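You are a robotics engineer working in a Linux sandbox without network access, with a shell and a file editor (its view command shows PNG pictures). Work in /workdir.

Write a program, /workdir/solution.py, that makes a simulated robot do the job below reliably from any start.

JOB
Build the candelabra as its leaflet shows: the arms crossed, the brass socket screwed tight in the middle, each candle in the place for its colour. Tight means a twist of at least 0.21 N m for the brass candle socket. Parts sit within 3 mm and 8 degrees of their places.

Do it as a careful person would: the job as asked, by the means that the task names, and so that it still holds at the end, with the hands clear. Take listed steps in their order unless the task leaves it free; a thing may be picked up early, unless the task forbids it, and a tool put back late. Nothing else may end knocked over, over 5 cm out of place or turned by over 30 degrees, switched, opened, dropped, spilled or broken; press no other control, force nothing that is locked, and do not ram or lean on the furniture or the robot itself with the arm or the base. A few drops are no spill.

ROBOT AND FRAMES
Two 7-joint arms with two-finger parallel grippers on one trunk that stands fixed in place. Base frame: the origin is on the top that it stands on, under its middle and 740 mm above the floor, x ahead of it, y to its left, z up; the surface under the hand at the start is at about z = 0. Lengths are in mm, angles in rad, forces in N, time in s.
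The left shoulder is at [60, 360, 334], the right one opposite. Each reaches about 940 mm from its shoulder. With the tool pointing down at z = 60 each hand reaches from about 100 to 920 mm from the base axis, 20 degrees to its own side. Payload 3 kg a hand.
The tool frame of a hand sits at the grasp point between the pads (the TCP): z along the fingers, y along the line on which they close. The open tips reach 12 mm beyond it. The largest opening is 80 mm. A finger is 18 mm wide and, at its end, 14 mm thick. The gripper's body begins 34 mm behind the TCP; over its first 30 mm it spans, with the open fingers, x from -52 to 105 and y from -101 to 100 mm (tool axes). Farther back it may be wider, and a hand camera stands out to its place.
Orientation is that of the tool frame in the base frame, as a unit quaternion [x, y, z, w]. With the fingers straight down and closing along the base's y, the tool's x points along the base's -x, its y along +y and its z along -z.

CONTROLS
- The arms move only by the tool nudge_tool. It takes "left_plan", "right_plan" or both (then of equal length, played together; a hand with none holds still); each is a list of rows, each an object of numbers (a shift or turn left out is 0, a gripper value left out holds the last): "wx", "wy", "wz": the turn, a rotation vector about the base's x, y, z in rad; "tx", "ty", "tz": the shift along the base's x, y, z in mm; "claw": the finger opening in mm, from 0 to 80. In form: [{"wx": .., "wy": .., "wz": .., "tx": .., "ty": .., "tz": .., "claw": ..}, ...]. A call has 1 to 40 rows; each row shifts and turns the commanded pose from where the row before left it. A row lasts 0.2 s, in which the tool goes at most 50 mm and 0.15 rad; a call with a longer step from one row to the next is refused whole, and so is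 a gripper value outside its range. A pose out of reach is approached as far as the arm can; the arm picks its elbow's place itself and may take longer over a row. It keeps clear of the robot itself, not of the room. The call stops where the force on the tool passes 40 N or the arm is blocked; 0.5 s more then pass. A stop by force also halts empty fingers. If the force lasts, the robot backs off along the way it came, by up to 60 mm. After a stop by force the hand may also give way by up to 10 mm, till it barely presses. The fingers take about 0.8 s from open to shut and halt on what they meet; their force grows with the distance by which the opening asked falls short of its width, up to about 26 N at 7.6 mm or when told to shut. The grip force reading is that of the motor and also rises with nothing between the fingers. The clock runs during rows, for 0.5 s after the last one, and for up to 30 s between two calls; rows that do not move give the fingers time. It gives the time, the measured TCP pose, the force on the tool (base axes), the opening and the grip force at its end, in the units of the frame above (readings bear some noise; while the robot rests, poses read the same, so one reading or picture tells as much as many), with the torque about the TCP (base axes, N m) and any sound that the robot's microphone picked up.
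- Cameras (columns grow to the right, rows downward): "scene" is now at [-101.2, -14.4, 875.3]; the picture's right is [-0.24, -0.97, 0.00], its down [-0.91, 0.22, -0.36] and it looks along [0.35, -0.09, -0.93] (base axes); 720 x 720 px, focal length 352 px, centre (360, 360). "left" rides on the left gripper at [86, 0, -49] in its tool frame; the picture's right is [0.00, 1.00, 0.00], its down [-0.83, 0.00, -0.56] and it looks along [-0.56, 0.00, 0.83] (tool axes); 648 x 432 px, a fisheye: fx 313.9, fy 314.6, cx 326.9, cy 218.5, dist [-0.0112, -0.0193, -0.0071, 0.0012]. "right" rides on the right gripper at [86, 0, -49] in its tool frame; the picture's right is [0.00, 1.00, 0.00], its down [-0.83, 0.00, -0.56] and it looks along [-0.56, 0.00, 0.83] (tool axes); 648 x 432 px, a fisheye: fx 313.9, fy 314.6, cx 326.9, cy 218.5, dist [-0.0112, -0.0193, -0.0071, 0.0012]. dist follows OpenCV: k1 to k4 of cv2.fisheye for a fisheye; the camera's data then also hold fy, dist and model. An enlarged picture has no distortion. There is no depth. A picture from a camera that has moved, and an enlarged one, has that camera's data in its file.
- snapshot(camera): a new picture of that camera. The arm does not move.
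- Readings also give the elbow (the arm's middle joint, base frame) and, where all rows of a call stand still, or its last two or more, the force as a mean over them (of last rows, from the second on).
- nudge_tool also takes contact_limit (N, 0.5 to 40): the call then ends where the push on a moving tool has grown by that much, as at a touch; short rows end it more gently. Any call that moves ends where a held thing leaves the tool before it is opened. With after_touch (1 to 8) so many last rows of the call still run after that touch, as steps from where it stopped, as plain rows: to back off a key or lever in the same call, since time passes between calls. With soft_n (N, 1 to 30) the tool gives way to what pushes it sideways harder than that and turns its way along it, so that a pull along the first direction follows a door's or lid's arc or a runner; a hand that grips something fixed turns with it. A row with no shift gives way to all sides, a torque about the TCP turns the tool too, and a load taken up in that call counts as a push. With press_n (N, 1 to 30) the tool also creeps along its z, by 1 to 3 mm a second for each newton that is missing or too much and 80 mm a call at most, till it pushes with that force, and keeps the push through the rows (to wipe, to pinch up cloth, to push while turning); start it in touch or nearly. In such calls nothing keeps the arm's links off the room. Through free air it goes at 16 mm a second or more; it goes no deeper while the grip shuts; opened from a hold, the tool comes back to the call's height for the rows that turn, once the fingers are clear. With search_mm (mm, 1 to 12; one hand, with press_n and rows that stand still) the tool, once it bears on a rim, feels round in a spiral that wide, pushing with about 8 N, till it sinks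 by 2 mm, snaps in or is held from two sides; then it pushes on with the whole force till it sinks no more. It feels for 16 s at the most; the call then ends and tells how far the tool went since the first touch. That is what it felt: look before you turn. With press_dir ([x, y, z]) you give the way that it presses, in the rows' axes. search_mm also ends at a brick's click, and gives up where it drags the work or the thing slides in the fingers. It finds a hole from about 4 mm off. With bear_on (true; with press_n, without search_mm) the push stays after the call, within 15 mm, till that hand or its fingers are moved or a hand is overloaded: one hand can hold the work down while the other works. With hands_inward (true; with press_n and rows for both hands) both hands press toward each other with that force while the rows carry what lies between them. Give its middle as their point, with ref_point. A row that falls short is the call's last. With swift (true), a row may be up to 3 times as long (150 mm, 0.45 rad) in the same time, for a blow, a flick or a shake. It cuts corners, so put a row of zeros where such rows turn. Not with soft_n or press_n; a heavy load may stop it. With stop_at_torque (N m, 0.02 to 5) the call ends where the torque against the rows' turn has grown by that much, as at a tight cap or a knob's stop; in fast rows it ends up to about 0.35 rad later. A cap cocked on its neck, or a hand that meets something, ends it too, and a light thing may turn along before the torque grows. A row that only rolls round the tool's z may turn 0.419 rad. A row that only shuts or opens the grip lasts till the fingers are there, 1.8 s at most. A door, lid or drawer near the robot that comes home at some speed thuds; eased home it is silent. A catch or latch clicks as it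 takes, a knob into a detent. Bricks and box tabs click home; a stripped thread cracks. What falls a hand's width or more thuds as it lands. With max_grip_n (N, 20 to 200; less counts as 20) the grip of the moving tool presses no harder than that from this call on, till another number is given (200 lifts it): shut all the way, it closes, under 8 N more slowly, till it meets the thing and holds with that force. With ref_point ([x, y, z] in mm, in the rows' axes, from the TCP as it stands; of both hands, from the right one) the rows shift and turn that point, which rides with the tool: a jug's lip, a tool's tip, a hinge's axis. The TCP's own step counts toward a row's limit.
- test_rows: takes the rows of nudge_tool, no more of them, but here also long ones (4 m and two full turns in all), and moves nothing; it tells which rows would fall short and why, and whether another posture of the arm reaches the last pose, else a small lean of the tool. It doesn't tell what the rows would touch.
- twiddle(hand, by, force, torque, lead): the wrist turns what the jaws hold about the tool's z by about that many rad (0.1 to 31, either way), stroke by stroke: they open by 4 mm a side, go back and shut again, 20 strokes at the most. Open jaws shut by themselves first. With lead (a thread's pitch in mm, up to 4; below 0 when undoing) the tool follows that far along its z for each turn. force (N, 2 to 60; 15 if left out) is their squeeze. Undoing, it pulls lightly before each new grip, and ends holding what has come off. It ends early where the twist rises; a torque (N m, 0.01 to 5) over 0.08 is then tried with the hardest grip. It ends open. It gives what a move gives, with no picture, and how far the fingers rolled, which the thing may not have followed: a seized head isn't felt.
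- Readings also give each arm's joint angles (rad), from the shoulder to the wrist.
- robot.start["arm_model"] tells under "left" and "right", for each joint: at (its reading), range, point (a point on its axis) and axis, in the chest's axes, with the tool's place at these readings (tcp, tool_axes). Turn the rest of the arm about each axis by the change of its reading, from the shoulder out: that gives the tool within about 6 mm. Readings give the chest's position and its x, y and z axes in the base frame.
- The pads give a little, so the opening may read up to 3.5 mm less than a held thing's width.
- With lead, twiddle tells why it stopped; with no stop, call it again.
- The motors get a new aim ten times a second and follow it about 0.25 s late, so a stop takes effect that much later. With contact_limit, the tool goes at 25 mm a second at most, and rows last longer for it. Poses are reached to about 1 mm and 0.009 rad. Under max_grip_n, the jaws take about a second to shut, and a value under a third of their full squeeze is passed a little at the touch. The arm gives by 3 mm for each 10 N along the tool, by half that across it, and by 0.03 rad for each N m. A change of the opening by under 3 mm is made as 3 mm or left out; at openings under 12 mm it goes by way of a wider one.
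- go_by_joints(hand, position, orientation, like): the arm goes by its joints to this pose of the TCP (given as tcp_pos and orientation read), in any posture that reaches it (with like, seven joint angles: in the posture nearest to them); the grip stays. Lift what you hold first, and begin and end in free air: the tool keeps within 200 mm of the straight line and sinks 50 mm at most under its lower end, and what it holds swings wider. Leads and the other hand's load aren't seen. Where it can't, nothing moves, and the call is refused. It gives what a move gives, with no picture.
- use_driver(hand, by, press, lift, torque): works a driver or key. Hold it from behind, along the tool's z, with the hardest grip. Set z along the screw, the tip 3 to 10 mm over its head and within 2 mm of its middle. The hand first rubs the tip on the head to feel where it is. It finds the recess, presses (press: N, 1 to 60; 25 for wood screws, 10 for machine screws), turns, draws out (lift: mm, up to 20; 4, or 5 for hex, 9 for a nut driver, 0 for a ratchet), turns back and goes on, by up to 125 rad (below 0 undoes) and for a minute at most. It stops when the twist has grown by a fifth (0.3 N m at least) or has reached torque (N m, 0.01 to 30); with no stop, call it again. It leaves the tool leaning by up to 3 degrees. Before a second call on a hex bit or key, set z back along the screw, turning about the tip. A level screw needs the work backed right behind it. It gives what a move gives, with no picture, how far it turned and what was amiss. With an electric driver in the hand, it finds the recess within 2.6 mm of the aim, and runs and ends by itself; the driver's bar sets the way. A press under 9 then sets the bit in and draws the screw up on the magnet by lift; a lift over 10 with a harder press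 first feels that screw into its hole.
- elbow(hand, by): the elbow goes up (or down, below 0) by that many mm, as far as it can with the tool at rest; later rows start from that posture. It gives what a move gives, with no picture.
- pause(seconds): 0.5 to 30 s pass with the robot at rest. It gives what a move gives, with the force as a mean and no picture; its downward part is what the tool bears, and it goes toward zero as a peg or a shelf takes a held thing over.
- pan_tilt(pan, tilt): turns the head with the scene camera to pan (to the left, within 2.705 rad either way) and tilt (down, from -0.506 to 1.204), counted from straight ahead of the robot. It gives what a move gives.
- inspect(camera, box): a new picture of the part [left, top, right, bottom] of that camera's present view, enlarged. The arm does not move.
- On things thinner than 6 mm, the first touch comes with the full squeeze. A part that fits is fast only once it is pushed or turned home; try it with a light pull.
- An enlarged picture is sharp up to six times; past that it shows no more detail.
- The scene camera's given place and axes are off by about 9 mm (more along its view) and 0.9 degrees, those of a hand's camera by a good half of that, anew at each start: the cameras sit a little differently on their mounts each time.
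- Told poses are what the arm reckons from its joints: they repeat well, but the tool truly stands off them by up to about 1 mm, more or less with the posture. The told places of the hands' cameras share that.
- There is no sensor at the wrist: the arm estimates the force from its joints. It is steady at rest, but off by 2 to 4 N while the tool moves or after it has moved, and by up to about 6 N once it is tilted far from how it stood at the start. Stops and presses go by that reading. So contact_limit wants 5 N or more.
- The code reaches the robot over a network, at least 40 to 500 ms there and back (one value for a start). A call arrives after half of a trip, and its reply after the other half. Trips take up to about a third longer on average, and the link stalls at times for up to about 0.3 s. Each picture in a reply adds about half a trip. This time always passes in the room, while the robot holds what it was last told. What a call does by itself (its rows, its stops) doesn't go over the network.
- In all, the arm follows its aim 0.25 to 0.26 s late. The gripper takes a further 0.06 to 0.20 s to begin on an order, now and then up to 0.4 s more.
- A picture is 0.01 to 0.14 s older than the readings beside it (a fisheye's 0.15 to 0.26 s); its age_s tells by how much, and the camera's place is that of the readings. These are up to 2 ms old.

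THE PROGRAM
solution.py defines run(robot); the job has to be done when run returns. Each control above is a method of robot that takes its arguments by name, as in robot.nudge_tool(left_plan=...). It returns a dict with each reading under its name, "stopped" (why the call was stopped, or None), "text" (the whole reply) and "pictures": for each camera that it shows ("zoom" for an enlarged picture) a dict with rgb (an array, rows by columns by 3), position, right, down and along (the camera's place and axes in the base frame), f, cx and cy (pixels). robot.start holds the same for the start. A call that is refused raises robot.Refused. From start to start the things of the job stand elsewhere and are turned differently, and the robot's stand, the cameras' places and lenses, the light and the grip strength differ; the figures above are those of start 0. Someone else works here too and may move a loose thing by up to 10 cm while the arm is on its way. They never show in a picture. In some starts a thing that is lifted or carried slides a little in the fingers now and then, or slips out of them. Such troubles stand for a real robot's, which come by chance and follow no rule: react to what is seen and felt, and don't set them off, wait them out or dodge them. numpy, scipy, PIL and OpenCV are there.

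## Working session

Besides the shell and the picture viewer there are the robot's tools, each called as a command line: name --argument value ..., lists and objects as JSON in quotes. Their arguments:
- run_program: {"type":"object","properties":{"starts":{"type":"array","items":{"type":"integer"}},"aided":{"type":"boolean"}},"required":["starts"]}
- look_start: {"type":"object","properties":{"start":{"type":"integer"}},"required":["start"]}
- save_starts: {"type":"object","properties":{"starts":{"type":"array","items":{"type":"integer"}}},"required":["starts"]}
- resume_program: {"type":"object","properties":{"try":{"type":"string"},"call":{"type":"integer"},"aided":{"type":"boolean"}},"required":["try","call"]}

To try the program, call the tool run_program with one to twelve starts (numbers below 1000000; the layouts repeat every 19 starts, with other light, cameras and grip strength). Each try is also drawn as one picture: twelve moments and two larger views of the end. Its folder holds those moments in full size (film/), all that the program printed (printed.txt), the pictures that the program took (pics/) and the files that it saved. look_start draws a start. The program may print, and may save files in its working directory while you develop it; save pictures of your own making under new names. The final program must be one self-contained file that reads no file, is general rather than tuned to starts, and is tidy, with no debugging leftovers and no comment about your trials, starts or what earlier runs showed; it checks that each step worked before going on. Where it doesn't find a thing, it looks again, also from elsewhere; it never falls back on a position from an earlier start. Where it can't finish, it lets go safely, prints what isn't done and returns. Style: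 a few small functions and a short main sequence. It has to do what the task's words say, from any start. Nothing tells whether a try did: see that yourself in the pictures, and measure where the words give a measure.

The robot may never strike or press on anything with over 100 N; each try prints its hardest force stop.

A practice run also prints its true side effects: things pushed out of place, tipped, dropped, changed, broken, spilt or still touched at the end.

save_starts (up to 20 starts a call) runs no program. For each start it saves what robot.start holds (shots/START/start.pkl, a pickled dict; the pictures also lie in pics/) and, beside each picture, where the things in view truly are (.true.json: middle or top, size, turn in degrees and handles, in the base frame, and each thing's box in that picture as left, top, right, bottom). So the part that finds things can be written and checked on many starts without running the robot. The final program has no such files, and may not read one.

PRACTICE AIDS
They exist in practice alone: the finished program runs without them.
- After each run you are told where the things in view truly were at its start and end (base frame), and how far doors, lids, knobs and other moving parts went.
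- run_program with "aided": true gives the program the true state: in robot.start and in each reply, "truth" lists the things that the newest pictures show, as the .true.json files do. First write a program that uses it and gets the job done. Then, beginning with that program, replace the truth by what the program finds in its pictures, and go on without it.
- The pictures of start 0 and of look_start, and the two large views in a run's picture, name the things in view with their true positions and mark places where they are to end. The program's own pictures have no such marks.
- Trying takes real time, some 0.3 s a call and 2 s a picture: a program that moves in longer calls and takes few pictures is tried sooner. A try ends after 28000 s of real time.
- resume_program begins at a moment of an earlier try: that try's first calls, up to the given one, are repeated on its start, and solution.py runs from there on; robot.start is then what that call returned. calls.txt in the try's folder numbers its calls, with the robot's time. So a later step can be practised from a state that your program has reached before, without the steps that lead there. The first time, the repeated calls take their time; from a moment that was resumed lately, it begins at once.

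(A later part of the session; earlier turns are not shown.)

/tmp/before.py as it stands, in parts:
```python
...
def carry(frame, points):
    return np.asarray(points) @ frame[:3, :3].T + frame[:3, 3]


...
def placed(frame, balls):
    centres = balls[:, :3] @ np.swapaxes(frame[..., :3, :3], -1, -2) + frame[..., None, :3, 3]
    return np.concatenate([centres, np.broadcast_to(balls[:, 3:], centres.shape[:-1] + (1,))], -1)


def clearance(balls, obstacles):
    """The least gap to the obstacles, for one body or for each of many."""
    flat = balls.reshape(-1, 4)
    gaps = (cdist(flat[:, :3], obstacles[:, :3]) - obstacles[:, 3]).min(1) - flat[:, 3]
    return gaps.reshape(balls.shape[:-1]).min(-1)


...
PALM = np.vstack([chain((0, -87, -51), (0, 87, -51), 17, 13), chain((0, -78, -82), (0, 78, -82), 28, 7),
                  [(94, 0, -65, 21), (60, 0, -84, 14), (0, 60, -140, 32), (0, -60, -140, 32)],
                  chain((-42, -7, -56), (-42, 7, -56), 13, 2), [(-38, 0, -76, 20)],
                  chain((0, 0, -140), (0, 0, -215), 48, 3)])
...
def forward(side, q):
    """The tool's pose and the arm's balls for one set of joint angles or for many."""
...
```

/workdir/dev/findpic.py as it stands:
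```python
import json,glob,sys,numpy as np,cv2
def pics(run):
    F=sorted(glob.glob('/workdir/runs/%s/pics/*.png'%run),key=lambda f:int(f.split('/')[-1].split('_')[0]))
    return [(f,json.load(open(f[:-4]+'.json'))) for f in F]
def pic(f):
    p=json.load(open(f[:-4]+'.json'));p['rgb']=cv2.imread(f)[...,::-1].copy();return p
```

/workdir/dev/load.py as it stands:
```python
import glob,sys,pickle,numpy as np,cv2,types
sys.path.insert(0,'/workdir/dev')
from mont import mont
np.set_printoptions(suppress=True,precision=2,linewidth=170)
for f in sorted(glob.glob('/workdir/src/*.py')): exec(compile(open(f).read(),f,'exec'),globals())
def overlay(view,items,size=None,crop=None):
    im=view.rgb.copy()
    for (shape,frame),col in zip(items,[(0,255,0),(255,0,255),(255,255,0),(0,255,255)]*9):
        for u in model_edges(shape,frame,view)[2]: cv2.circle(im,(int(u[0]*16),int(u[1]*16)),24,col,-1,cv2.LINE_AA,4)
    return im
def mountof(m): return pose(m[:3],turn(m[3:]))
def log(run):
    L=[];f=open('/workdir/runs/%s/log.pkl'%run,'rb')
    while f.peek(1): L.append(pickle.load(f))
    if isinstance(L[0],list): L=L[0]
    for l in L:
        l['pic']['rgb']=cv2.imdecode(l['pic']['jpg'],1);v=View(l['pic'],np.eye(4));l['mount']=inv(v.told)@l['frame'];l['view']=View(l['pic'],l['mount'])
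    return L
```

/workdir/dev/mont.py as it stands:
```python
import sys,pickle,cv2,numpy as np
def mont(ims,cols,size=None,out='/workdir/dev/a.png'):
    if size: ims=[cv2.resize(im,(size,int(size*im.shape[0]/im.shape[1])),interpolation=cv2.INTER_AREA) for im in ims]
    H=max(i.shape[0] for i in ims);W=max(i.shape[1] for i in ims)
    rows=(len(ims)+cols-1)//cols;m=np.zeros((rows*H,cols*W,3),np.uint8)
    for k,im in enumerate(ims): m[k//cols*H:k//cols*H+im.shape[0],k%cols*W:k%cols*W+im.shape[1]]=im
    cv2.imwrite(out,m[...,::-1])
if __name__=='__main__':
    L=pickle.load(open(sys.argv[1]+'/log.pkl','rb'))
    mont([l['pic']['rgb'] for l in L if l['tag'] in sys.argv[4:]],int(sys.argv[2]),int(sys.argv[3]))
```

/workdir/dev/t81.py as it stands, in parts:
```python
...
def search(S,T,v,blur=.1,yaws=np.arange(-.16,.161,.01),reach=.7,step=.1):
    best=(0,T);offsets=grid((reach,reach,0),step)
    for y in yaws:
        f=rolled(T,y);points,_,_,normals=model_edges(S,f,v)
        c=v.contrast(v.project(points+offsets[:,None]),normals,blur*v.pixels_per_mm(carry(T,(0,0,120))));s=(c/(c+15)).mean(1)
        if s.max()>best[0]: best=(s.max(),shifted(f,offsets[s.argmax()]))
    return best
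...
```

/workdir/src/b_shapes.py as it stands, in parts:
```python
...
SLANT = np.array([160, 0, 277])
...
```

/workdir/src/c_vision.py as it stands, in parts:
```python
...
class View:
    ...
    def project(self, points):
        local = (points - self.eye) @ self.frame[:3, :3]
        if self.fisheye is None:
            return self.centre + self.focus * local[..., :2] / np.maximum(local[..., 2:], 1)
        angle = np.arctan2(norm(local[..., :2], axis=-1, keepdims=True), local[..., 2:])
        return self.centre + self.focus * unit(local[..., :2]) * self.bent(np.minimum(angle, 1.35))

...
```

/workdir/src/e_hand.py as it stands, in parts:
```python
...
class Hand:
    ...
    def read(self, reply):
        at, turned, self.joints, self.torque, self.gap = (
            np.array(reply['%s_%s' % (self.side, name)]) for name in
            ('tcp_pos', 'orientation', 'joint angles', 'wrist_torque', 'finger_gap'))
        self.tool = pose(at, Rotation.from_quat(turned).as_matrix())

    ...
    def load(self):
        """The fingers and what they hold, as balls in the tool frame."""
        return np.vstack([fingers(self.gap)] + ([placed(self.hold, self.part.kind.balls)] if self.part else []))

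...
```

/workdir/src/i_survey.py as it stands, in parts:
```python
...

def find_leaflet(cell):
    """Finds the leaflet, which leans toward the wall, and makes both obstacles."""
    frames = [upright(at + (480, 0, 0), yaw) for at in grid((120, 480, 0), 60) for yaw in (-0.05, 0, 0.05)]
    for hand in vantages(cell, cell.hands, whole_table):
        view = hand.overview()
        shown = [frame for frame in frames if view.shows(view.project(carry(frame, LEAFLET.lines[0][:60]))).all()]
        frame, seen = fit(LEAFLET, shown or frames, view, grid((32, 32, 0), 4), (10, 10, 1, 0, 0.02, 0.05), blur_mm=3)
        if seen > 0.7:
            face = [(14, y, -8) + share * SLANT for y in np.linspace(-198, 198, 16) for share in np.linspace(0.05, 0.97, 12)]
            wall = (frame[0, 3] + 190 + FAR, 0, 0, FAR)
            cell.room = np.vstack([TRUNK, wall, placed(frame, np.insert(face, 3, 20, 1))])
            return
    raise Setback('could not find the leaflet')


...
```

View /workdir/dev/b.png

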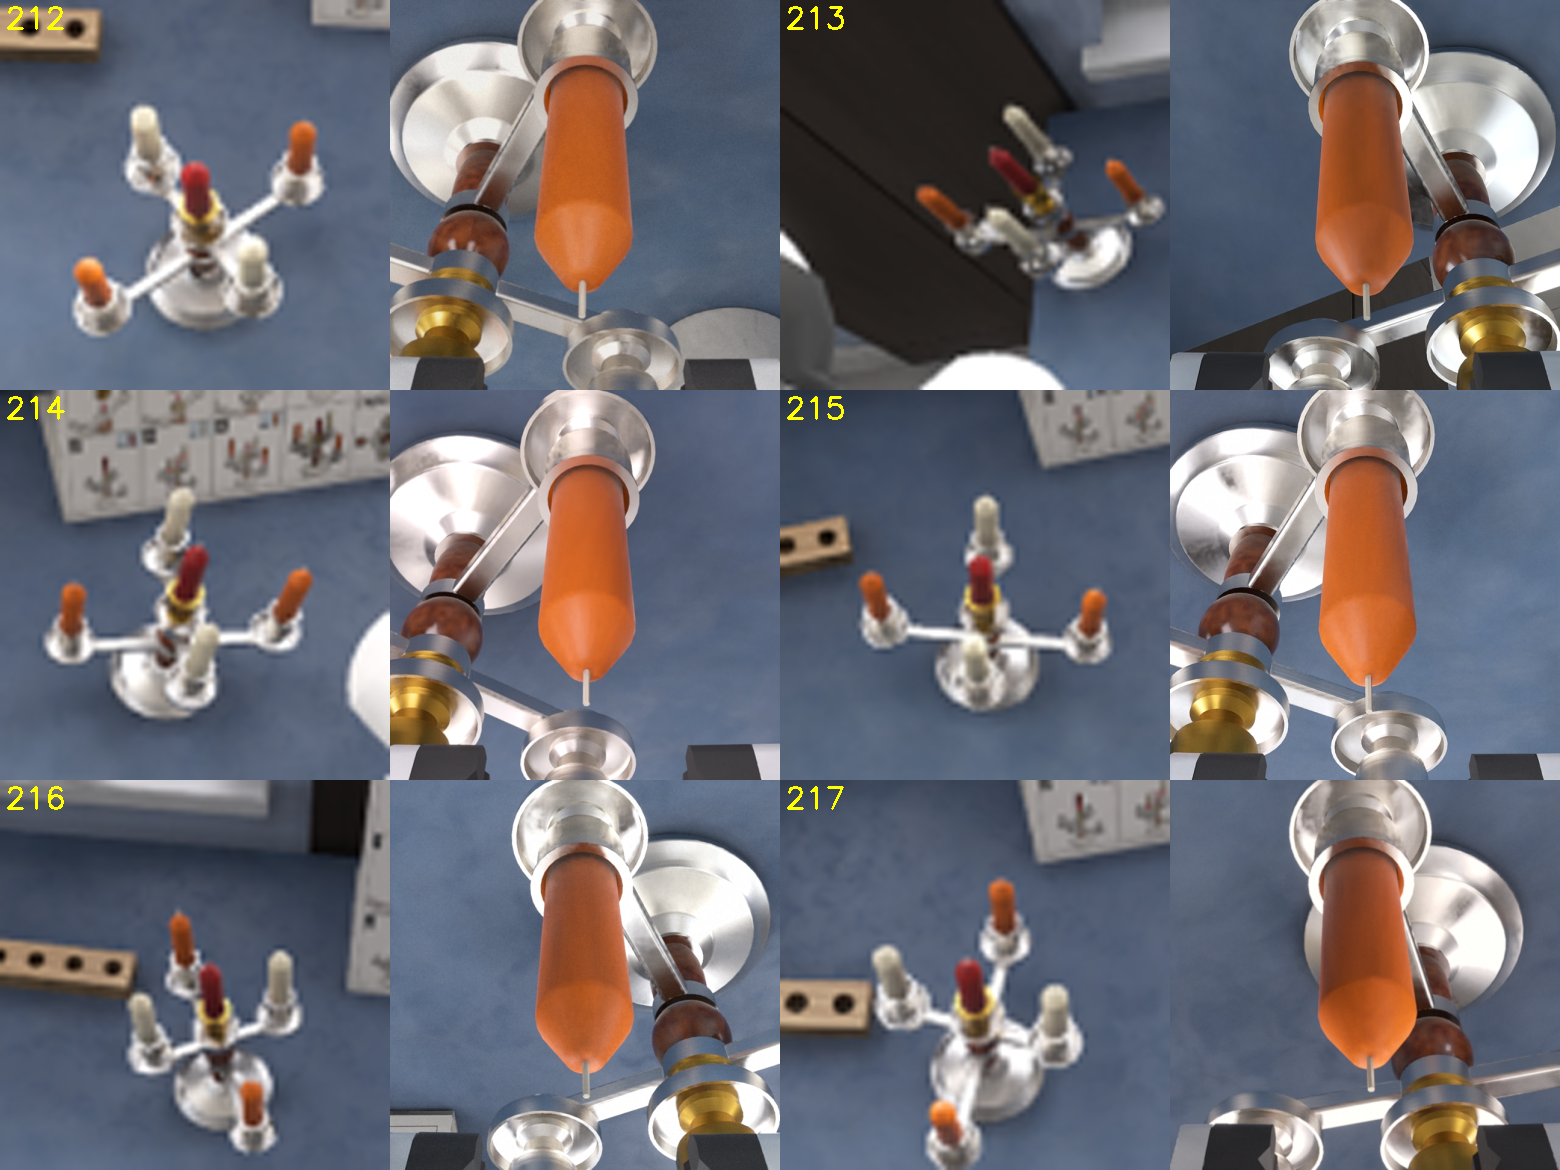

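View /workdir/dev/a.png

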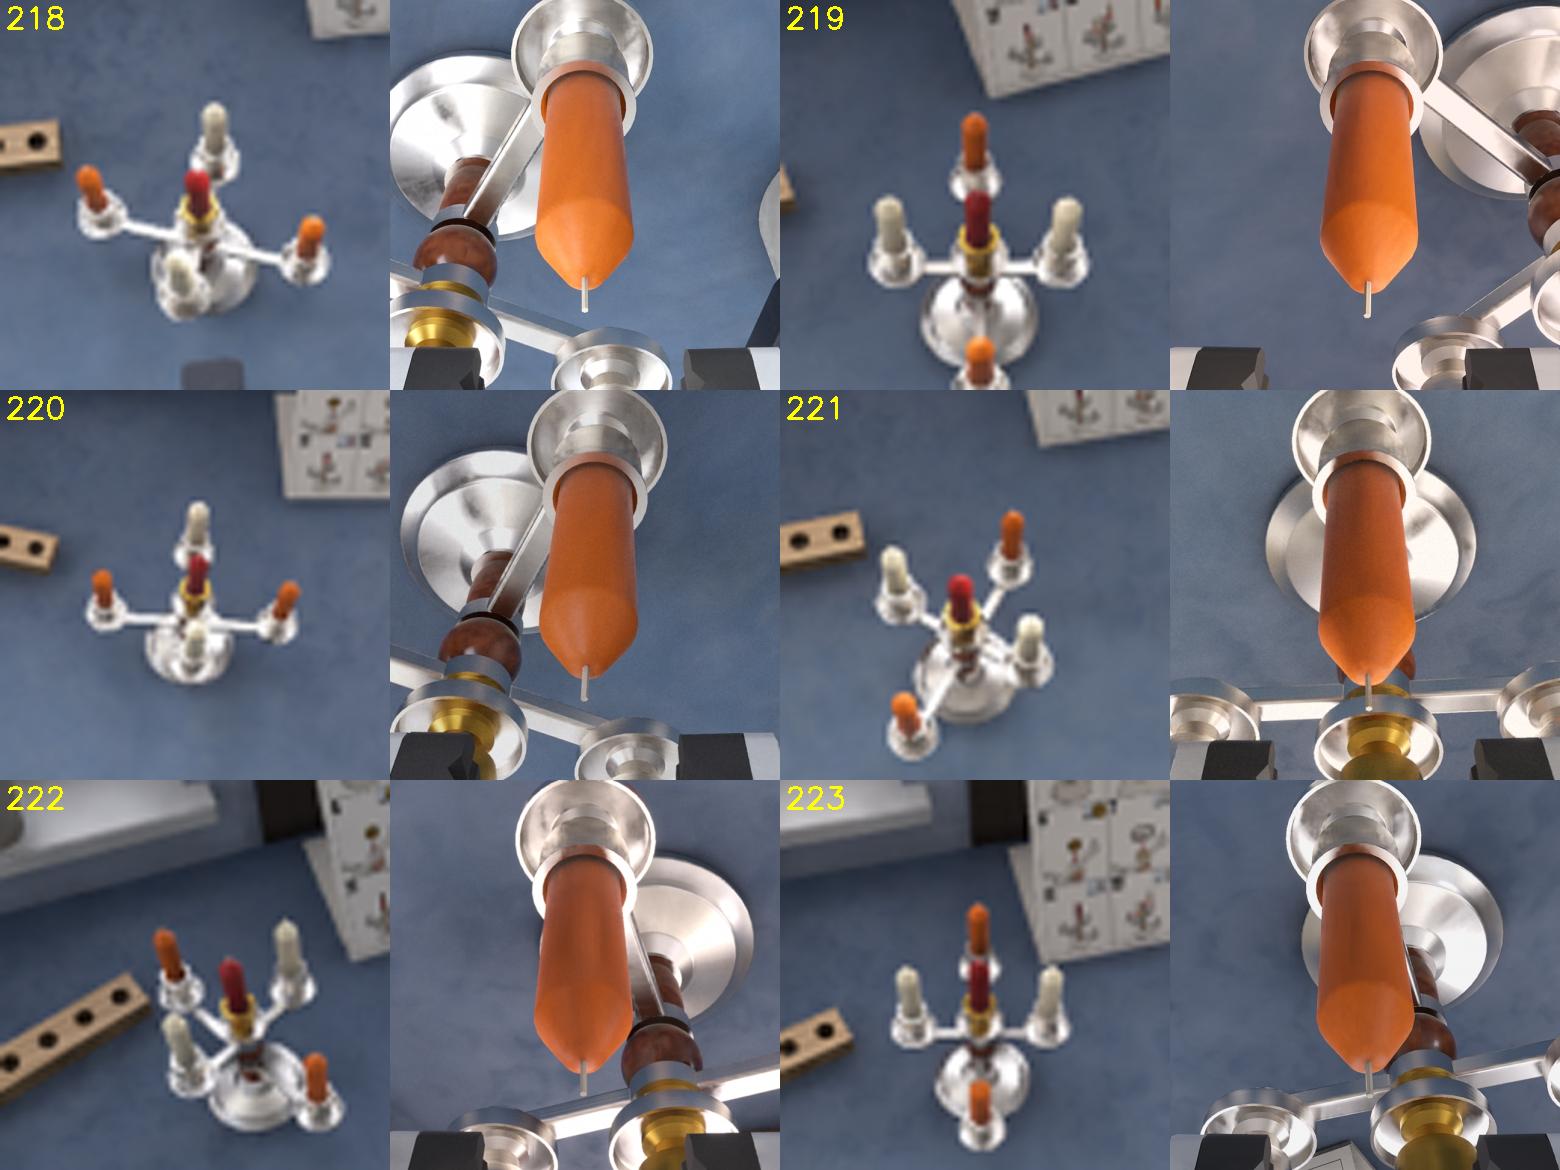

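```bash
cd /workdir/dev; for k in 214 216 223 212; do echo == $k; grep -n -i -E "refus|stop" ../runs/033_start$k/calls.txt | head -8; done; awk '{print $4,$5,$6}' ../runs/033_start223/calls.txt | sort | uniq -c; grep -h -B5 "did not get through" ../runs/032_start41/log.txt ../runs/032_start35/log.txt ../runs/02[89]_*/log.txt | cut -c1-260 | head -50
```

```text
== 214
== 216
== 223
== 212
    153 go_by_joints  
    163 inspect  
    325 nudge_tool  
     74 pause  
     11 snapshot  
    133 test_rows  
 289  456.3| INJECT put silver socket [296.07  -5.12  21.75] lies
 293  456.3| TAKE left round bead cost 6.1 at [622.89 392.58] -> [415.47 371.56   0.  ]
 294  459.4| nudge l rows=1 by=[0 0 0 0 0 0] claw=49.0 -> [261.7, -66.1, 51.8] F [1.2, -0.8, -0.9] T [0.21, 0.14, 0.28] gap 49.0 0.1   
 295  459.4| go_by_joints left {'position': [260.84, -66.37, 161.71]} REFUSED it found no way there; nothing moved
 296  461.2| nudge l rows=4 by=[ -0.37  -0.85 110.03  -0.     0.    -0.  ] -> [261.3, -69.6, 115.3] F [0.7, -1.2, 0.1] T [0.36, 0.14, 0.03] gap 49.0 0.1   left hand out of reach, approached as far as the arm can: row 3 (row 3: the arm would meet the other arm;
 296  461.2| PRINT Setback: the left arm did not get through
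--
 214  267.4| nudge l contact_limit=10 rows=5 by=[  0.   0. -22.   0.   0.   0.] -> [526.4, 199.9, 17.4] F [1.3, 1.6, 2.7] T [-0.32, -0.17, 0.17] gap 65.8 0.0   
 215  268.6| nudge l rows=1 by=[0 0 0 0 0 0] claw=0.0 -> [526.4, 199.9, 17.4] F [1.4, 1.4, 2.7] T [-0.32, -0.16, 0.17] gap 29.3 37.9   
 216  270.0| nudge l rows=4 by=[ 0.  0. 45.  0.  0.  0.] -> [526.5, 200.0, 62.2] F [0.9, -0.4, -0.5] T [0.03, 0.01, -0.11] gap 29.3 37.4   
 217  272.7| go_by l position=[403.29, -72.6, 357.48] -> [403.6, -72.3, 358.1] F [2.6, 0.5, -1.4] T [0.05, 0.24, -0.14] gap 29.3 38.3 q [ 0.79  0.    0.11  2.   -0.    1.16 -2.  ]  
 218  276.4| go_by l position=[569.32, 402.54, 77.44] -> [548.9, 171.8, 180.2] F [-0.1, 1.1, 0.5] T [-0.09, -0.05, 0.03] gap 29.3 38.1 q [ 0.4   0.48 -0.09  1.78  0.15  1.5   0.15] STOPPED stopped (left hand): the arm was blocked; the commanded pose is now the
 218  276.4| PRINT Setback: the left arm did not get through
--
1529 2031.2| go_by l position=[370.72, 794.5, 584.69] -> [370.7, 795.5, 584.8] F [0.6, 2.0, -1.6] T [-0.15, -0.11, -0.36] gap 36.7 0.0 q [-0.93 -0.5  -0.02  2.35 -0.02  0.3   0.01]  stops so far: 1
1533 2031.2| TAKE right cream candle cost 0.8 at [450.8  228.03] -> [288.22  43.99 128.9 ]
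1534 2034.3| go_by r position=[625.52, -374.87, 464.21] -> [624.8, -374.7, 463.9] F [0.3, -3.0, 0.2] T [0.31, 0.09, 0.19] gap 36.7 0.2 q [-0.03 -0.25  0.    2.18 -0.    0.72  0.01]  stops so far: 1
1535 2036.6| go_by r position=[403.29, 72.6, 357.48] -> [402.3, 72.7, 356.8] F [1.8, -1.6, -0.5] T [0.15, 0.22, 0.08] gap 36.7 0.1 q [ 0.77 -0.    0.13  2.    0.    1.15  0.  ]  stops so far: 1
1536 2038.6| go_by r position=[450.8, 228.03, 120.0] -> [452.5, 231.1, 129.5] F [0.7, -2.2, 16.0] T [0.33, 0.37, 0.05] gap 36.7 0.1 q [ 0.96  0.72  0.02  1.54 -0.01  0.87  0.2 ]  stops so far: 1
1536 2038.6| PRINT Setback: the right arm did not get through
--
 155  184.8| go_by l position=[307.29, 105.12, 125.24] -> [306.9, 105.5, 125.0] F [0.1, 0.8, -0.1] T [0.05, -0.15, 0.09] gap 44.0 0.0 q [-0.29 -0.01  0.83  2.76 -1.99 -0.06 -1.37]  
 156  184.8| go_by_joints left {'position': [76.38, 145.2, 95.65]} REFUSED it found no way there; nothing moved
 157  186.3| go_by l position=[176.52, 102.83, 101.88] -> [176.3, 103.2, 102.0] F [1.1, 0.1, 0.4] T [0.13, 0.13, 0.06] gap 44.0 0.1 q [-0.38  0.08  1.18  2.81 -2.37 -0.13 -1.54]  
 158  186.3| go_by_joints left {'position': [76.38, 145.2, 95.65]} REFUSED it found no way there; nothing moved
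 159  188.1| nudge l rows=6 by=[-100.14   42.37   -6.23    0.02    0.03   -0.81] -> [106.7, 128.7, 96.7] F [1.5, 1.2, 0.1] T [0.03, 0.04, -0.09] gap 44.0 0.1   left hand out of reach, approached as far as the arm can: row 5 (row 5: the arm would meet the robot
 159  188.1| PRINT Setback: the left arm did not get through
--
 187  225.0| go_by l position=[198.02, 35.18, 103.31] -> [198.1, 35.5, 103.6] F [1.8, 0.4, 1.2] T [0.04, 0.04, 0.06] gap 44.0 0.0 q [ 0.45 -0.03  0.73  2.83 -2.06  0.41  1.17]  
 188  225.0| go_by_joints left {'position': [36.39, 145.36, 65.65]} REFUSED it found no way there; nothing moved
 189  227.2| go_by l position=[107.34, 78.2, 67.74] -> [107.6, 78.1, 67.9] F [0.0, 0.5, 0.1] T [-0.14, -0.02, 0.19] gap 44.0 0.1 q [ 0.28  0.12  0.93  2.85 -2.41  0.19  1.39]  
 190  227.2| go_by_joints left {'position': [36.39, 145.36, 65.65]} REFUSED it found no way there; nothing moved
 191  228.6| nudge l rows=4 by=[-70.95  67.16  -2.09   0.14   0.3   -0.21] -> [56.6, 121.8, 63.5] F [-0.2, -0.1, 0.9] T [0.12, -0.01, 0.09] gap 44.0 0.1   left hand out of reach, approached as far as the arm can: row 3 (row 3: the arm would meet the robot's bo
 191  228.6| PRINT Setback: the left arm did not get through
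--
 638 1068.5| go_by l position=[285.75, -111.09, 163.83] -> [285.3, -111.1, 163.4] F [0.5, 2.4, -0.9] T [-0.17, 0.1, -0.1] gap 62.0 0.0 q [ 1.12  0.24 -0.01  2.2   0.09  0.85 -0.63]  
 639 1068.5| go_by_joints left {'position': [173.04, -206.88, 174.0]} REFUSED it found no way there; nothing moved
 640 1070.7| nudge l rows=6 by=[-112.71  -95.79   10.17   -0.13   -0.1    -0.43] -> [177.8, -202.4, 173.7] F [0.3, 1.8, -2.7] T [-0.14, 0.02, -0.08] gap 62.0 0.1   left hand out of reach, approached as far as the arm can: row 6 (row 6: the arm would meet the o
 641 1070.7| go_by_joints left {'position': [173.04, -206.88, 114.0]} REFUSED it found no way there; nothing moved
 642 1072.0| nudge l rows=3 by=[ -4.76  -4.48 -59.7   -0.    -0.    -0.02] -> [177.9, -203.4, 171.5] F [0.7, 2.6, -0.7] T [-0.31, 0.05, -0.08] gap 62.0 0.1   left hand out of reach, approached as far as the arm can: row 1 (row 1: the arm would meet the other a
 642 1072.0| PRINT Setback: the left arm did not get through
--
 682 1132.9| nudge l contact_limit=10 rows=5 by=[  0.   0. -22.   0.   0.   0.] -> [173.0, -206.1, 13.7] F [1.4, 2.4, -0.4] T [-0.22, 0.11, 0.02] gap 62.0 0.1   
 683 1134.8| nudge l rows=1 by=[0 0 0 0 0 0] claw=0.0 -> [173.0, -206.2, 13.8] F [1.5, 2.5, -0.4] T [-0.25, 0.13, 0.01] gap 44.0 23.4   
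 684 1136.4| nudge l rows=4 by=[ 0.  0. 45.  0.  0.  0.] -> [173.2, -206.0, 59.1] F [-0.3, 0.3, -0.3] T [0.04, 0.05, -0.13] gap 44.0 24.3   
 685 1136.4| go_by_joints left {'position': [173.32, -206.33, 109.14]} REFUSED it found no way there; nothing moved
 686 1138.1| nudge l rows=2 by=[-0.04  0.17 49.99 -0.    0.    0.  ] -> [173.4, -206.8, 95.1] F [1.0, 1.8, -3.1] T [-0.16, 0.18, -0.04] gap 44.0 24.5   left hand out of reach, approached as far as the arm can: row 2 (row 2: the arm would meet the other arm; sh
 686 1138.1| PRINT Setback: the left arm did not get through
--
 139  162.4| go_by l position=[124.6, 142.85, 131.65] -> [123.9, 142.5, 131.2] F [1.8, 0.9, 0.2] T [-0.02, 0.18, 0.07] gap 43.9 0.1 q [-0.05 -0.09  0.85  2.87 -2.36 -0.45 -2.31]  
```

```bash
cd /workdir/dev; cat > t111.py <<'E'
from load import *
from findpic import pic,pics
import os
ims=[];seen=set()
for run in sorted(glob.glob('/workdir/runs/02[89]_*')):
    k=int(run.split('start')[1])
    if k%19 in seen: continue
    L=[l for l in log(run.split('/')[-1]) if l['tag']=='find_leaflet' and l['seen']>.7]
    seen.add(k%19);l=L[-1];T=l['T'];v=l['view']
    u,s=np.meshgrid(np.linspace(212,-212,500),np.linspace(.42,0,160))
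    P=carry(T,np.stack([0*u,u,0*u],-1)+s[...,None]*SLANT)
    im=cv2.remap(v.rgb,v.project(P).astype(np.float32),None,cv2.INTER_CUBIC);cv2.putText(im,str(k%19),(3,20),0,.7,(0,0,255),2);ims.append(im)
mont(ims,3);print(len(ims))
E
OMP_NUM_THREADS=1 timeout 200 python t111.py
```

```text
14
```

View /workdir/dev/a.png

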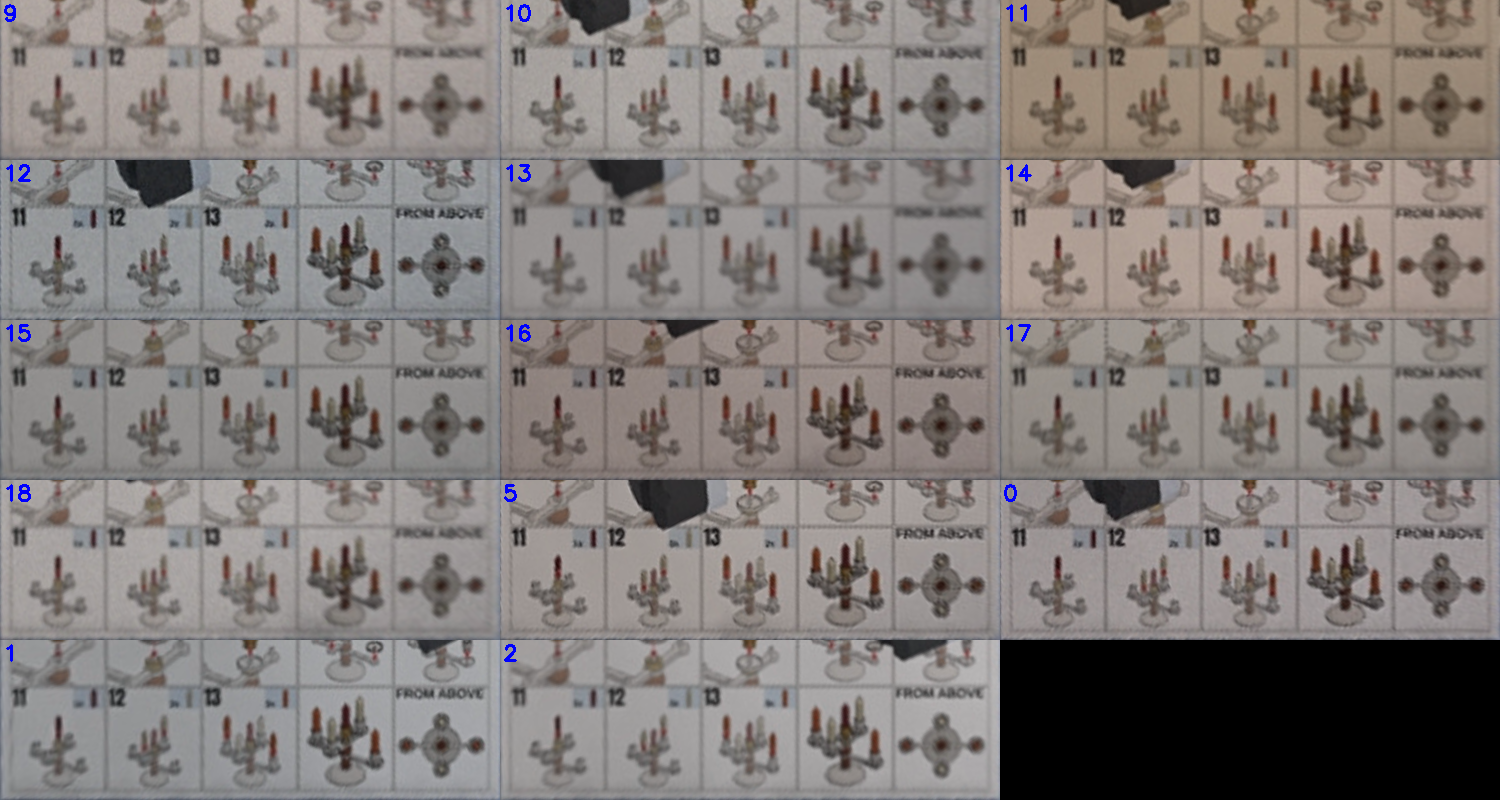

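```bash
cd /workdir/dev; grep -h "was blocked" ../runs/0[23]*/log.txt | wc -l; grep "was blocked" ../runs/02[2-9]*/log.txt ../runs/03*/log.txt | cut -c9-420; grep -E "^ *2(0[5-9]|1[0-9]|2[0-9]|3[0-6]) " ../runs/032_start35/log.txt | grep -E "go_by|TAKE" | cut -c1-240; cat > t112.py <<'E'
from load import *
st=pickle.load(open('/workdir/runs/032_start35/ck/218.pkl','rb'));room=st['room']
print('wall x',[(b[0]-b[3]) for b in room if b[3]>1e6])
q=np.array([0.4,0.48,-0.09,1.78,0.15,1.5,0.15]);T,arm=forward('left',q);print(T);print(np.c_[arm,clearance(arm[:,None],room)]);P=placed(T,PALM);print(clearance(P,room),P[:,0].max())
E
python t112.py
```

```text
2
031_start45/log.txt: 224  297.8| nudge l contact_limit=10 rows=5 by=[  0.   0. -22.   0.   0.   0.] -> [353.3, 294.7, 22.7] F [1.1, 2.6, 3.1] T [-0.49, 0.11, 0.17] gap 65.6 0.0  STOPPED stopped in row 5 (left hand): the arm was blocked (forearm on something outside); the commanded pose is now the measured one the left forearm leant on something, up to 40 N / hardest press of base, trunk or arm so far: 38 N / 
032_start35/log.txt: 218  276.4| go_by l position=[569.32, 402.54, 77.44] -> [548.9, 171.8, 180.2] F [-0.1, 1.1, 0.5] T [-0.09, -0.05, 0.03] gap 29.3 38.1 q [ 0.4   0.48 -0.09  1.78  0.15  1.5   0.15] STOPPED stopped (left hand): the arm was blocked; the commanded pose is now the measured one the left wrist leant on something, up to 15 N / stops so far: 1
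 206  249.8| TAKE left brass socket cost 5.8 at [505.   216.14] -> [570. 400.   0.]
 208  254.9| go_by l position=[625.81, 374.27, 463.83] -> [625.6, 374.9, 463.6] F [2.6, 1.9, 0.8] T [-0.12, 0.09, -0.06] gap 65.8 0.0 q [-0.02 -0.25 -0.    2.18 -0.    0.72  0.  ]  
 209  258.0| go_by l position=[403.29, -72.6, 357.48] -> [403.8, -72.5, 357.3] F [2.6, 1.0, 1.1] T [-0.09, 0.28, -0.16] gap 65.8 0.0 q [ 0.75 -0.    0.15  2.    0.    1.15 -0.01]  
 210  263.2| go_by l position=[526.08, 198.57, 67.63] -> [526.0, 198.7, 67.9] F [0.3, 0.9, 2.0] T [-0.16, -0.12, 0.21] gap 65.8 0.1 q [ 0.27  0.53  0.11  2.03 -0.24  1.08 -3.29]  
 217  272.7| go_by l position=[403.29, -72.6, 357.48] -> [403.6, -72.3, 358.1] F [2.6, 0.5, -1.4] T [0.05, 0.24, -0.14] gap 29.3 38.3 q [ 0.79  0.    0.11  2.   -0.    1.16 -2.  ]  
 218  276.4| go_by l position=[569.32, 402.54, 77.44] -> [548.9, 171.8, 180.2] F [-0.1, 1.1, 0.5] T [-0.09, -0.05, 0.03] gap 29.3 38.1 q [ 0.4   0.48 -0.09  1.78  0.15  1.5   0.15] STOPPED stopped (left hand): the arm was blocked; the comma
 220  279.1| go_by l position=[181.79, 9.41, 369.34] -> [182.5, 9.4, 369.5] F [2.1, -0.7, -0.6] T [0.13, 0.11, -0.01] gap 29.3 37.8 q [ 0.42 -0.56  0.56  2.41  0.55  1.5   0.74]  stops so far: 1
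 224  280.2| TAKE left brass socket cost 4.0 at [505.29 216.55] -> [570. 400.   0.]
 225  282.1| go_by l position=[182.32, 9.56, 419.63] -> [182.8, 10.1, 420.4] F [0.3, 2.0, 0.2] T [-0.23, -0.07, -0.08] gap 29.3 37.7 q [ 0.42 -0.58  0.52  2.3   0.52  1.62  0.77]  stops so far: 1
 226  284.6| go_by l position=[458.88, 59.1, 324.0] -> [458.7, 58.9, 324.1] F [4.2, 0.8, -2.6] T [-0.03, 0.14, -0.22] gap 29.3 38.0 q [ 0.15 -0.07  0.17  2.35  1.19  1.28  0.56]  stops so far: 1
 227  286.6| go_by l position=[568.31, 402.54, 76.88] -> [568.0, 402.5, 77.1] F [5.4, 0.2, -2.8] T [0.1, -0.13, -0.37] gap 29.3 38.4 q [-0.29  0.43 -0.02  2.4   1.87  0.96  0.35]  stops so far: 1
 233  293.3| go_by l position=[568.22, 402.64, 127.5] -> [567.3, 402.1, 127.3] F [4.6, 1.1, -2.9] T [0.04, -0.14, -0.47] gap 42.5 0.1 q [-0.55  0.29  0.25  2.45  1.78  0.86  0.45]  stops so far: 1
 234  295.9| go_by l position=[230.38, 8.36, 183.0] -> [229.8, 8.0, 183.2] F [3.3, 0.0, -0.4] T [0.0, 0.26, 0.01] gap 42.5 0.1 q [-0.06 -0.56  1.28  2.69  0.78  0.81  0.24]  stops so far: 1
wall x [np.float64(699.7851146496832)]
[[ -0.81   0.1   -0.58 547.44]
 [  0.08   0.99   0.07 173.7 ]
 [  0.58   0.01  -0.81 177.48]
 [  0.     0.     0.     1.  ]]
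[[264.42 281.62 576.35  95.   221.98]
 [598.15 178.85 396.56  60.    41.65]
 [581.47 105.94 402.13  50.    68.32]
 [614.83 251.76 390.98  50.    34.97]
 [516.55 202.85 466.31  72.   111.25]
 [449.78 222.49 523.38  72.   178.02]
 [383.02 242.13 580.44  72.   244.79]
 [106.79 340.22 431.57  85.    27.54]
 [153.57 320.44 529.14  85.   136.05]]
-20.04012525267899 671.8326994610286
```

```bash
cd /workdir/runs; sed -n 292,304p 032_start41/calls.txt | tr '\n' ';'; echo; sed -n 215,226p 032_start35/calls.txt | tr '\n' ';'; echo; python - <<'E'
for k in range(212,224):
    L=[l.split() for l in open('/workdir/runs/033_start%d/calls.txt'%k)];L=[(int(l[0]),float(l[1]),l[3]) for l in L if len(l)>3 and l[2]=='s']
    odd=[l for l in open('/workdir/runs/033_start%d/calls.txt'%k) if len(l.split())!=4]
    print(k,len(L),odd[:6],[(b[0],round(b[1]-a[1],1),[c[2][:4] for c in L[i+2:i+8]]) for i,(a,b) in enumerate(zip(L,L[1:])) if b[2]=='go_by_joints' and b[1]-a[1]<.75][:5])
E
```

```text
292 464.7 s go_by_joints;293 466.1 s pause;294 466.4 s inspect;295 467.1 s test_rows;296 469.5 s go_by_joints;297 470.8 s pause;298 471.2 s inspect;299 474.0 s go_by_joints;300 475.3 s pause;301 475.7 s snapshot;302 476.3 s inspect;303 477.9 s test_rows;304 478.2 s test_rows;
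215 276.4 s go_by_joints;216 276.5 s test_rows;217 279.1 s go_by_joints;218 280.2 s pause;219 280.3 s inspect;220 280.6 s test_rows;221 280.8 s test_rows;222 282.1 s go_by_joints;223 284.6 s go_by_joints;224 286.6 s go_by_joints;225 287.6 s nudge_tool;226 289.4 s nudge_tool;
212 999 [] []
213 1029 [] []
214 990 [] []
215 842 [] []
216 912 [] []
217 945 [] []
218 827 [] []
219 927 [] []
220 838 [] []
221 839 [] []
222 1007 [] []
223 859 [] []
```

```bash
cd /workdir/runs; python - <<'E'
import glob,re,collections
n=0;C=collections.Counter()
for f in sorted(glob.glob('0[23]*/log.txt')):
    if f<'023': continue
    n+=1;k=int(f.split('start')[1].split('/')[0]);L=open(f).read().split('\n')
    for i,l in enumerate(L):
        if 'did not get through' in l or 'did not get around' in l:
            p=L[i-1];why='blocked' if 'blocked' in p else 'reach' if 'out of reach' in p else 'touch' if 'STOPPED' in p else 'other'
            C[l.split('did not get ')[1][:6],why]+=1
            if k%19 in (3,5,7,14) or why!='reach': print(f[:-8],'L%d'%(k%19),l.split('Setback: ')[1][4:50],why,re.search(r'-> \[.*?\] F \[.*?\]',p).group(0) if '->' in p else p[:80])
print(n,C)
E
grep -h -o "hardest press of base, trunk or arm so far: [0-9]* N" 0[23]*/log.txt | sort | uniq -c; grep -l "leant on" 0[23]*/log.txt
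```

```text
023_start109 L14 left arm did not get through reach -> [67.7, 149.2, 84.3] F [1.3, 0.8, -0.3]
023_start109 L14 left arm did not get through reach -> [43.4, 136.5, 64.4] F [2.9, 0.0, 0.6]
024_start128 L14 left arm did not get through reach -> [67.8, 147.7, 84.9] F [-0.1, -0.3, 2.9]
024_start128 L14 fingers did not get around the short arm touch -> [43.3, 137.9, 22.6] F [-0.2, -0.4, 1.6]
024_start131 L17 left arm did not get through touch -> [341.7, 203.2, 106.1] F [1.1, 0.5, 2.4]
026_start11 L11 fingers did not get around the drip pan touch -> [284.5, -246.8, 22.7] F [1.4, 1.2, 1.5]
026_start11 L11 fingers did not get around the drip pan touch -> [256.5, -234.1, 20.8] F [0.5, 1.2, 0.6]
026_start11 L11 fingers did not get around the drip pan touch -> [257.6, -235.3, 21.1] F [-0.8, 0.5, 3.4]
026_start11 L11 fingers did not get around the drip pan touch -> [296.8, -246.9, 22.7] F [0.3, 2.8, 2.0]
026_start13 L13 fingers did not get around the drip pan touch -> [556.0, -141.4, 23.0] F [-0.3, 0.4, 2.3]
026_start13 L13 fingers did not get around the drip pan touch -> [507.7, -189.9, 22.8] F [0.7, -0.5, 2.1]
026_start13 L13 fingers did not get around the drip pan touch -> [556.9, -142.0, 22.8] F [-0.1, 0.7, 1.7]
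026_start13 L13 fingers did not get around the drip pan touch -> [574.6, -151.0, 23.1] F [-1.0, 3.3, 4.8]
026_start5 L5 fingers did not get around the drip pan touch -> [244.9, -129.4, 23.3] F [1.0, -0.9, 2.2]
026_start5 L5 fingers did not get around the drip pan touch -> [241.4, -108.2, 23.2] F [0.0, -2.1, 1.1]
026_start5 L5 fingers did not get around the drip pan touch -> [269.3, -71.8, 23.8] F [0.5, -2.2, 0.0]
026_start5 L5 fingers did not get around the drip pan touch -> [280.3, -70.9, 23.9] F [0.7, -1.1, 0.9]
026_start6 L6 fingers did not get around the drip pan touch -> [230.2, 49.7, 20.6] F [-0.4, -1.7, 1.6]
026_start6 L6 fingers did not get around the drip pan touch -> [241.0, 52.1, 20.8] F [0.3, 1.0, 0.7]
026_start6 L6 fingers did not get around the drip pan touch -> [259.1, 48.9, 23.7] F [0.1, -2.5, 2.8]
026_start6 L6 fingers did not get around the drip pan touch -> [202.5, 26.2, 23.1] F [-1.0, -1.5, 3.0]
027_start157 L5 left arm did not get through reach -> [191.6, -224.1, 73.6] F [-0.2, 0.2, -0.9]
027_start157 L5 left arm did not get through reach -> [205.4, -228.4, 194.2] F [-1.5, -1.1, -0.7]
028_start166 L14 left arm did not get through reach -> [106.7, 128.7, 96.7] F [1.5, 1.2, 0.1]
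028_start166 L14 left arm did not get through reach -> [56.6, 121.8, 63.5] F [-0.2, -0.1, 0.9]
029_start204 L14 left arm did not get through reach -> [65.4, 147.2, 81.9] F [1.3, -0.3, 0.5]
030_start24 L5 fingers did not get around the drip pan touch -> [340.3, -340.3, 49.0] F [-1.1, -1.0, 0.6]
030_start27 L8 fingers did not get around the drip pan other -> [140.0, -196.5, 17.5] F [2.7, 0.7, 1.8]
031_start33 L14 left arm did not get through reach -> [71.9, 151.2, 86.8] F [-0.6, 0.6, 0.0]
031_start33 L14 left arm did not get through reach -> [55.6, 125.2, 65.1] F [0.1, 0.0, 0.8]
031_start35 L16 left arm did not get through touch -> [557.1, 258.4, 333.5] F [1.7, 0.5, -0.4]
031_start41 L3 left arm did not get through reach -> [262.0, -68.0, 116.8] F [1.4, -2.3, -1.4]
031_start45 L7 fingers did not get around the brass socket blocked -> [353.3, 294.7, 22.7] F [1.1, 2.6, 3.1]
032_start35 L16 left arm did not get through blocked -> [548.9, 171.8, 180.2] F [-0.1, 1.1, 0.5]
032_start35 L16 right arm did not get through other -> [452.5, 231.1, 129.5] F [0.7, -2.2, 16.0]
032_start41 L3 left arm did not get through reach -> [261.3, -69.6, 115.3] F [0.7, -1.2, 0.1]
98 Counter({('throug', 'reach'): 34, ('around', 'touch'): 18, ('around', 'reach'): 3, ('throug', 'touch'): 2, ('around', 'other'): 1, ('around', 'blocked'): 1, ('throug', 'blocked'): 1, ('throug', 'other'): 1})
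    437 hardest press of base, trunk or arm so far: 38 N
026_start16/log.txt
028_start163/log.txt
031_start35/log.txt
031_start45/log.txt
032_start35/log.txt
```

```bash
cd /workdir && cmp solution.py dev/solution_033.py && echo same && wc -l solution.py && python -m py_compile solution.py && grep -n -i -E "open\(|pickle|truth|imwrite|\.save|trial|start [0-9]" solution.py | head -20; ls
```

```text
same
2024 solution.py
__pycache__
dev
pics
runs
shots
solution.py
src
start0
```

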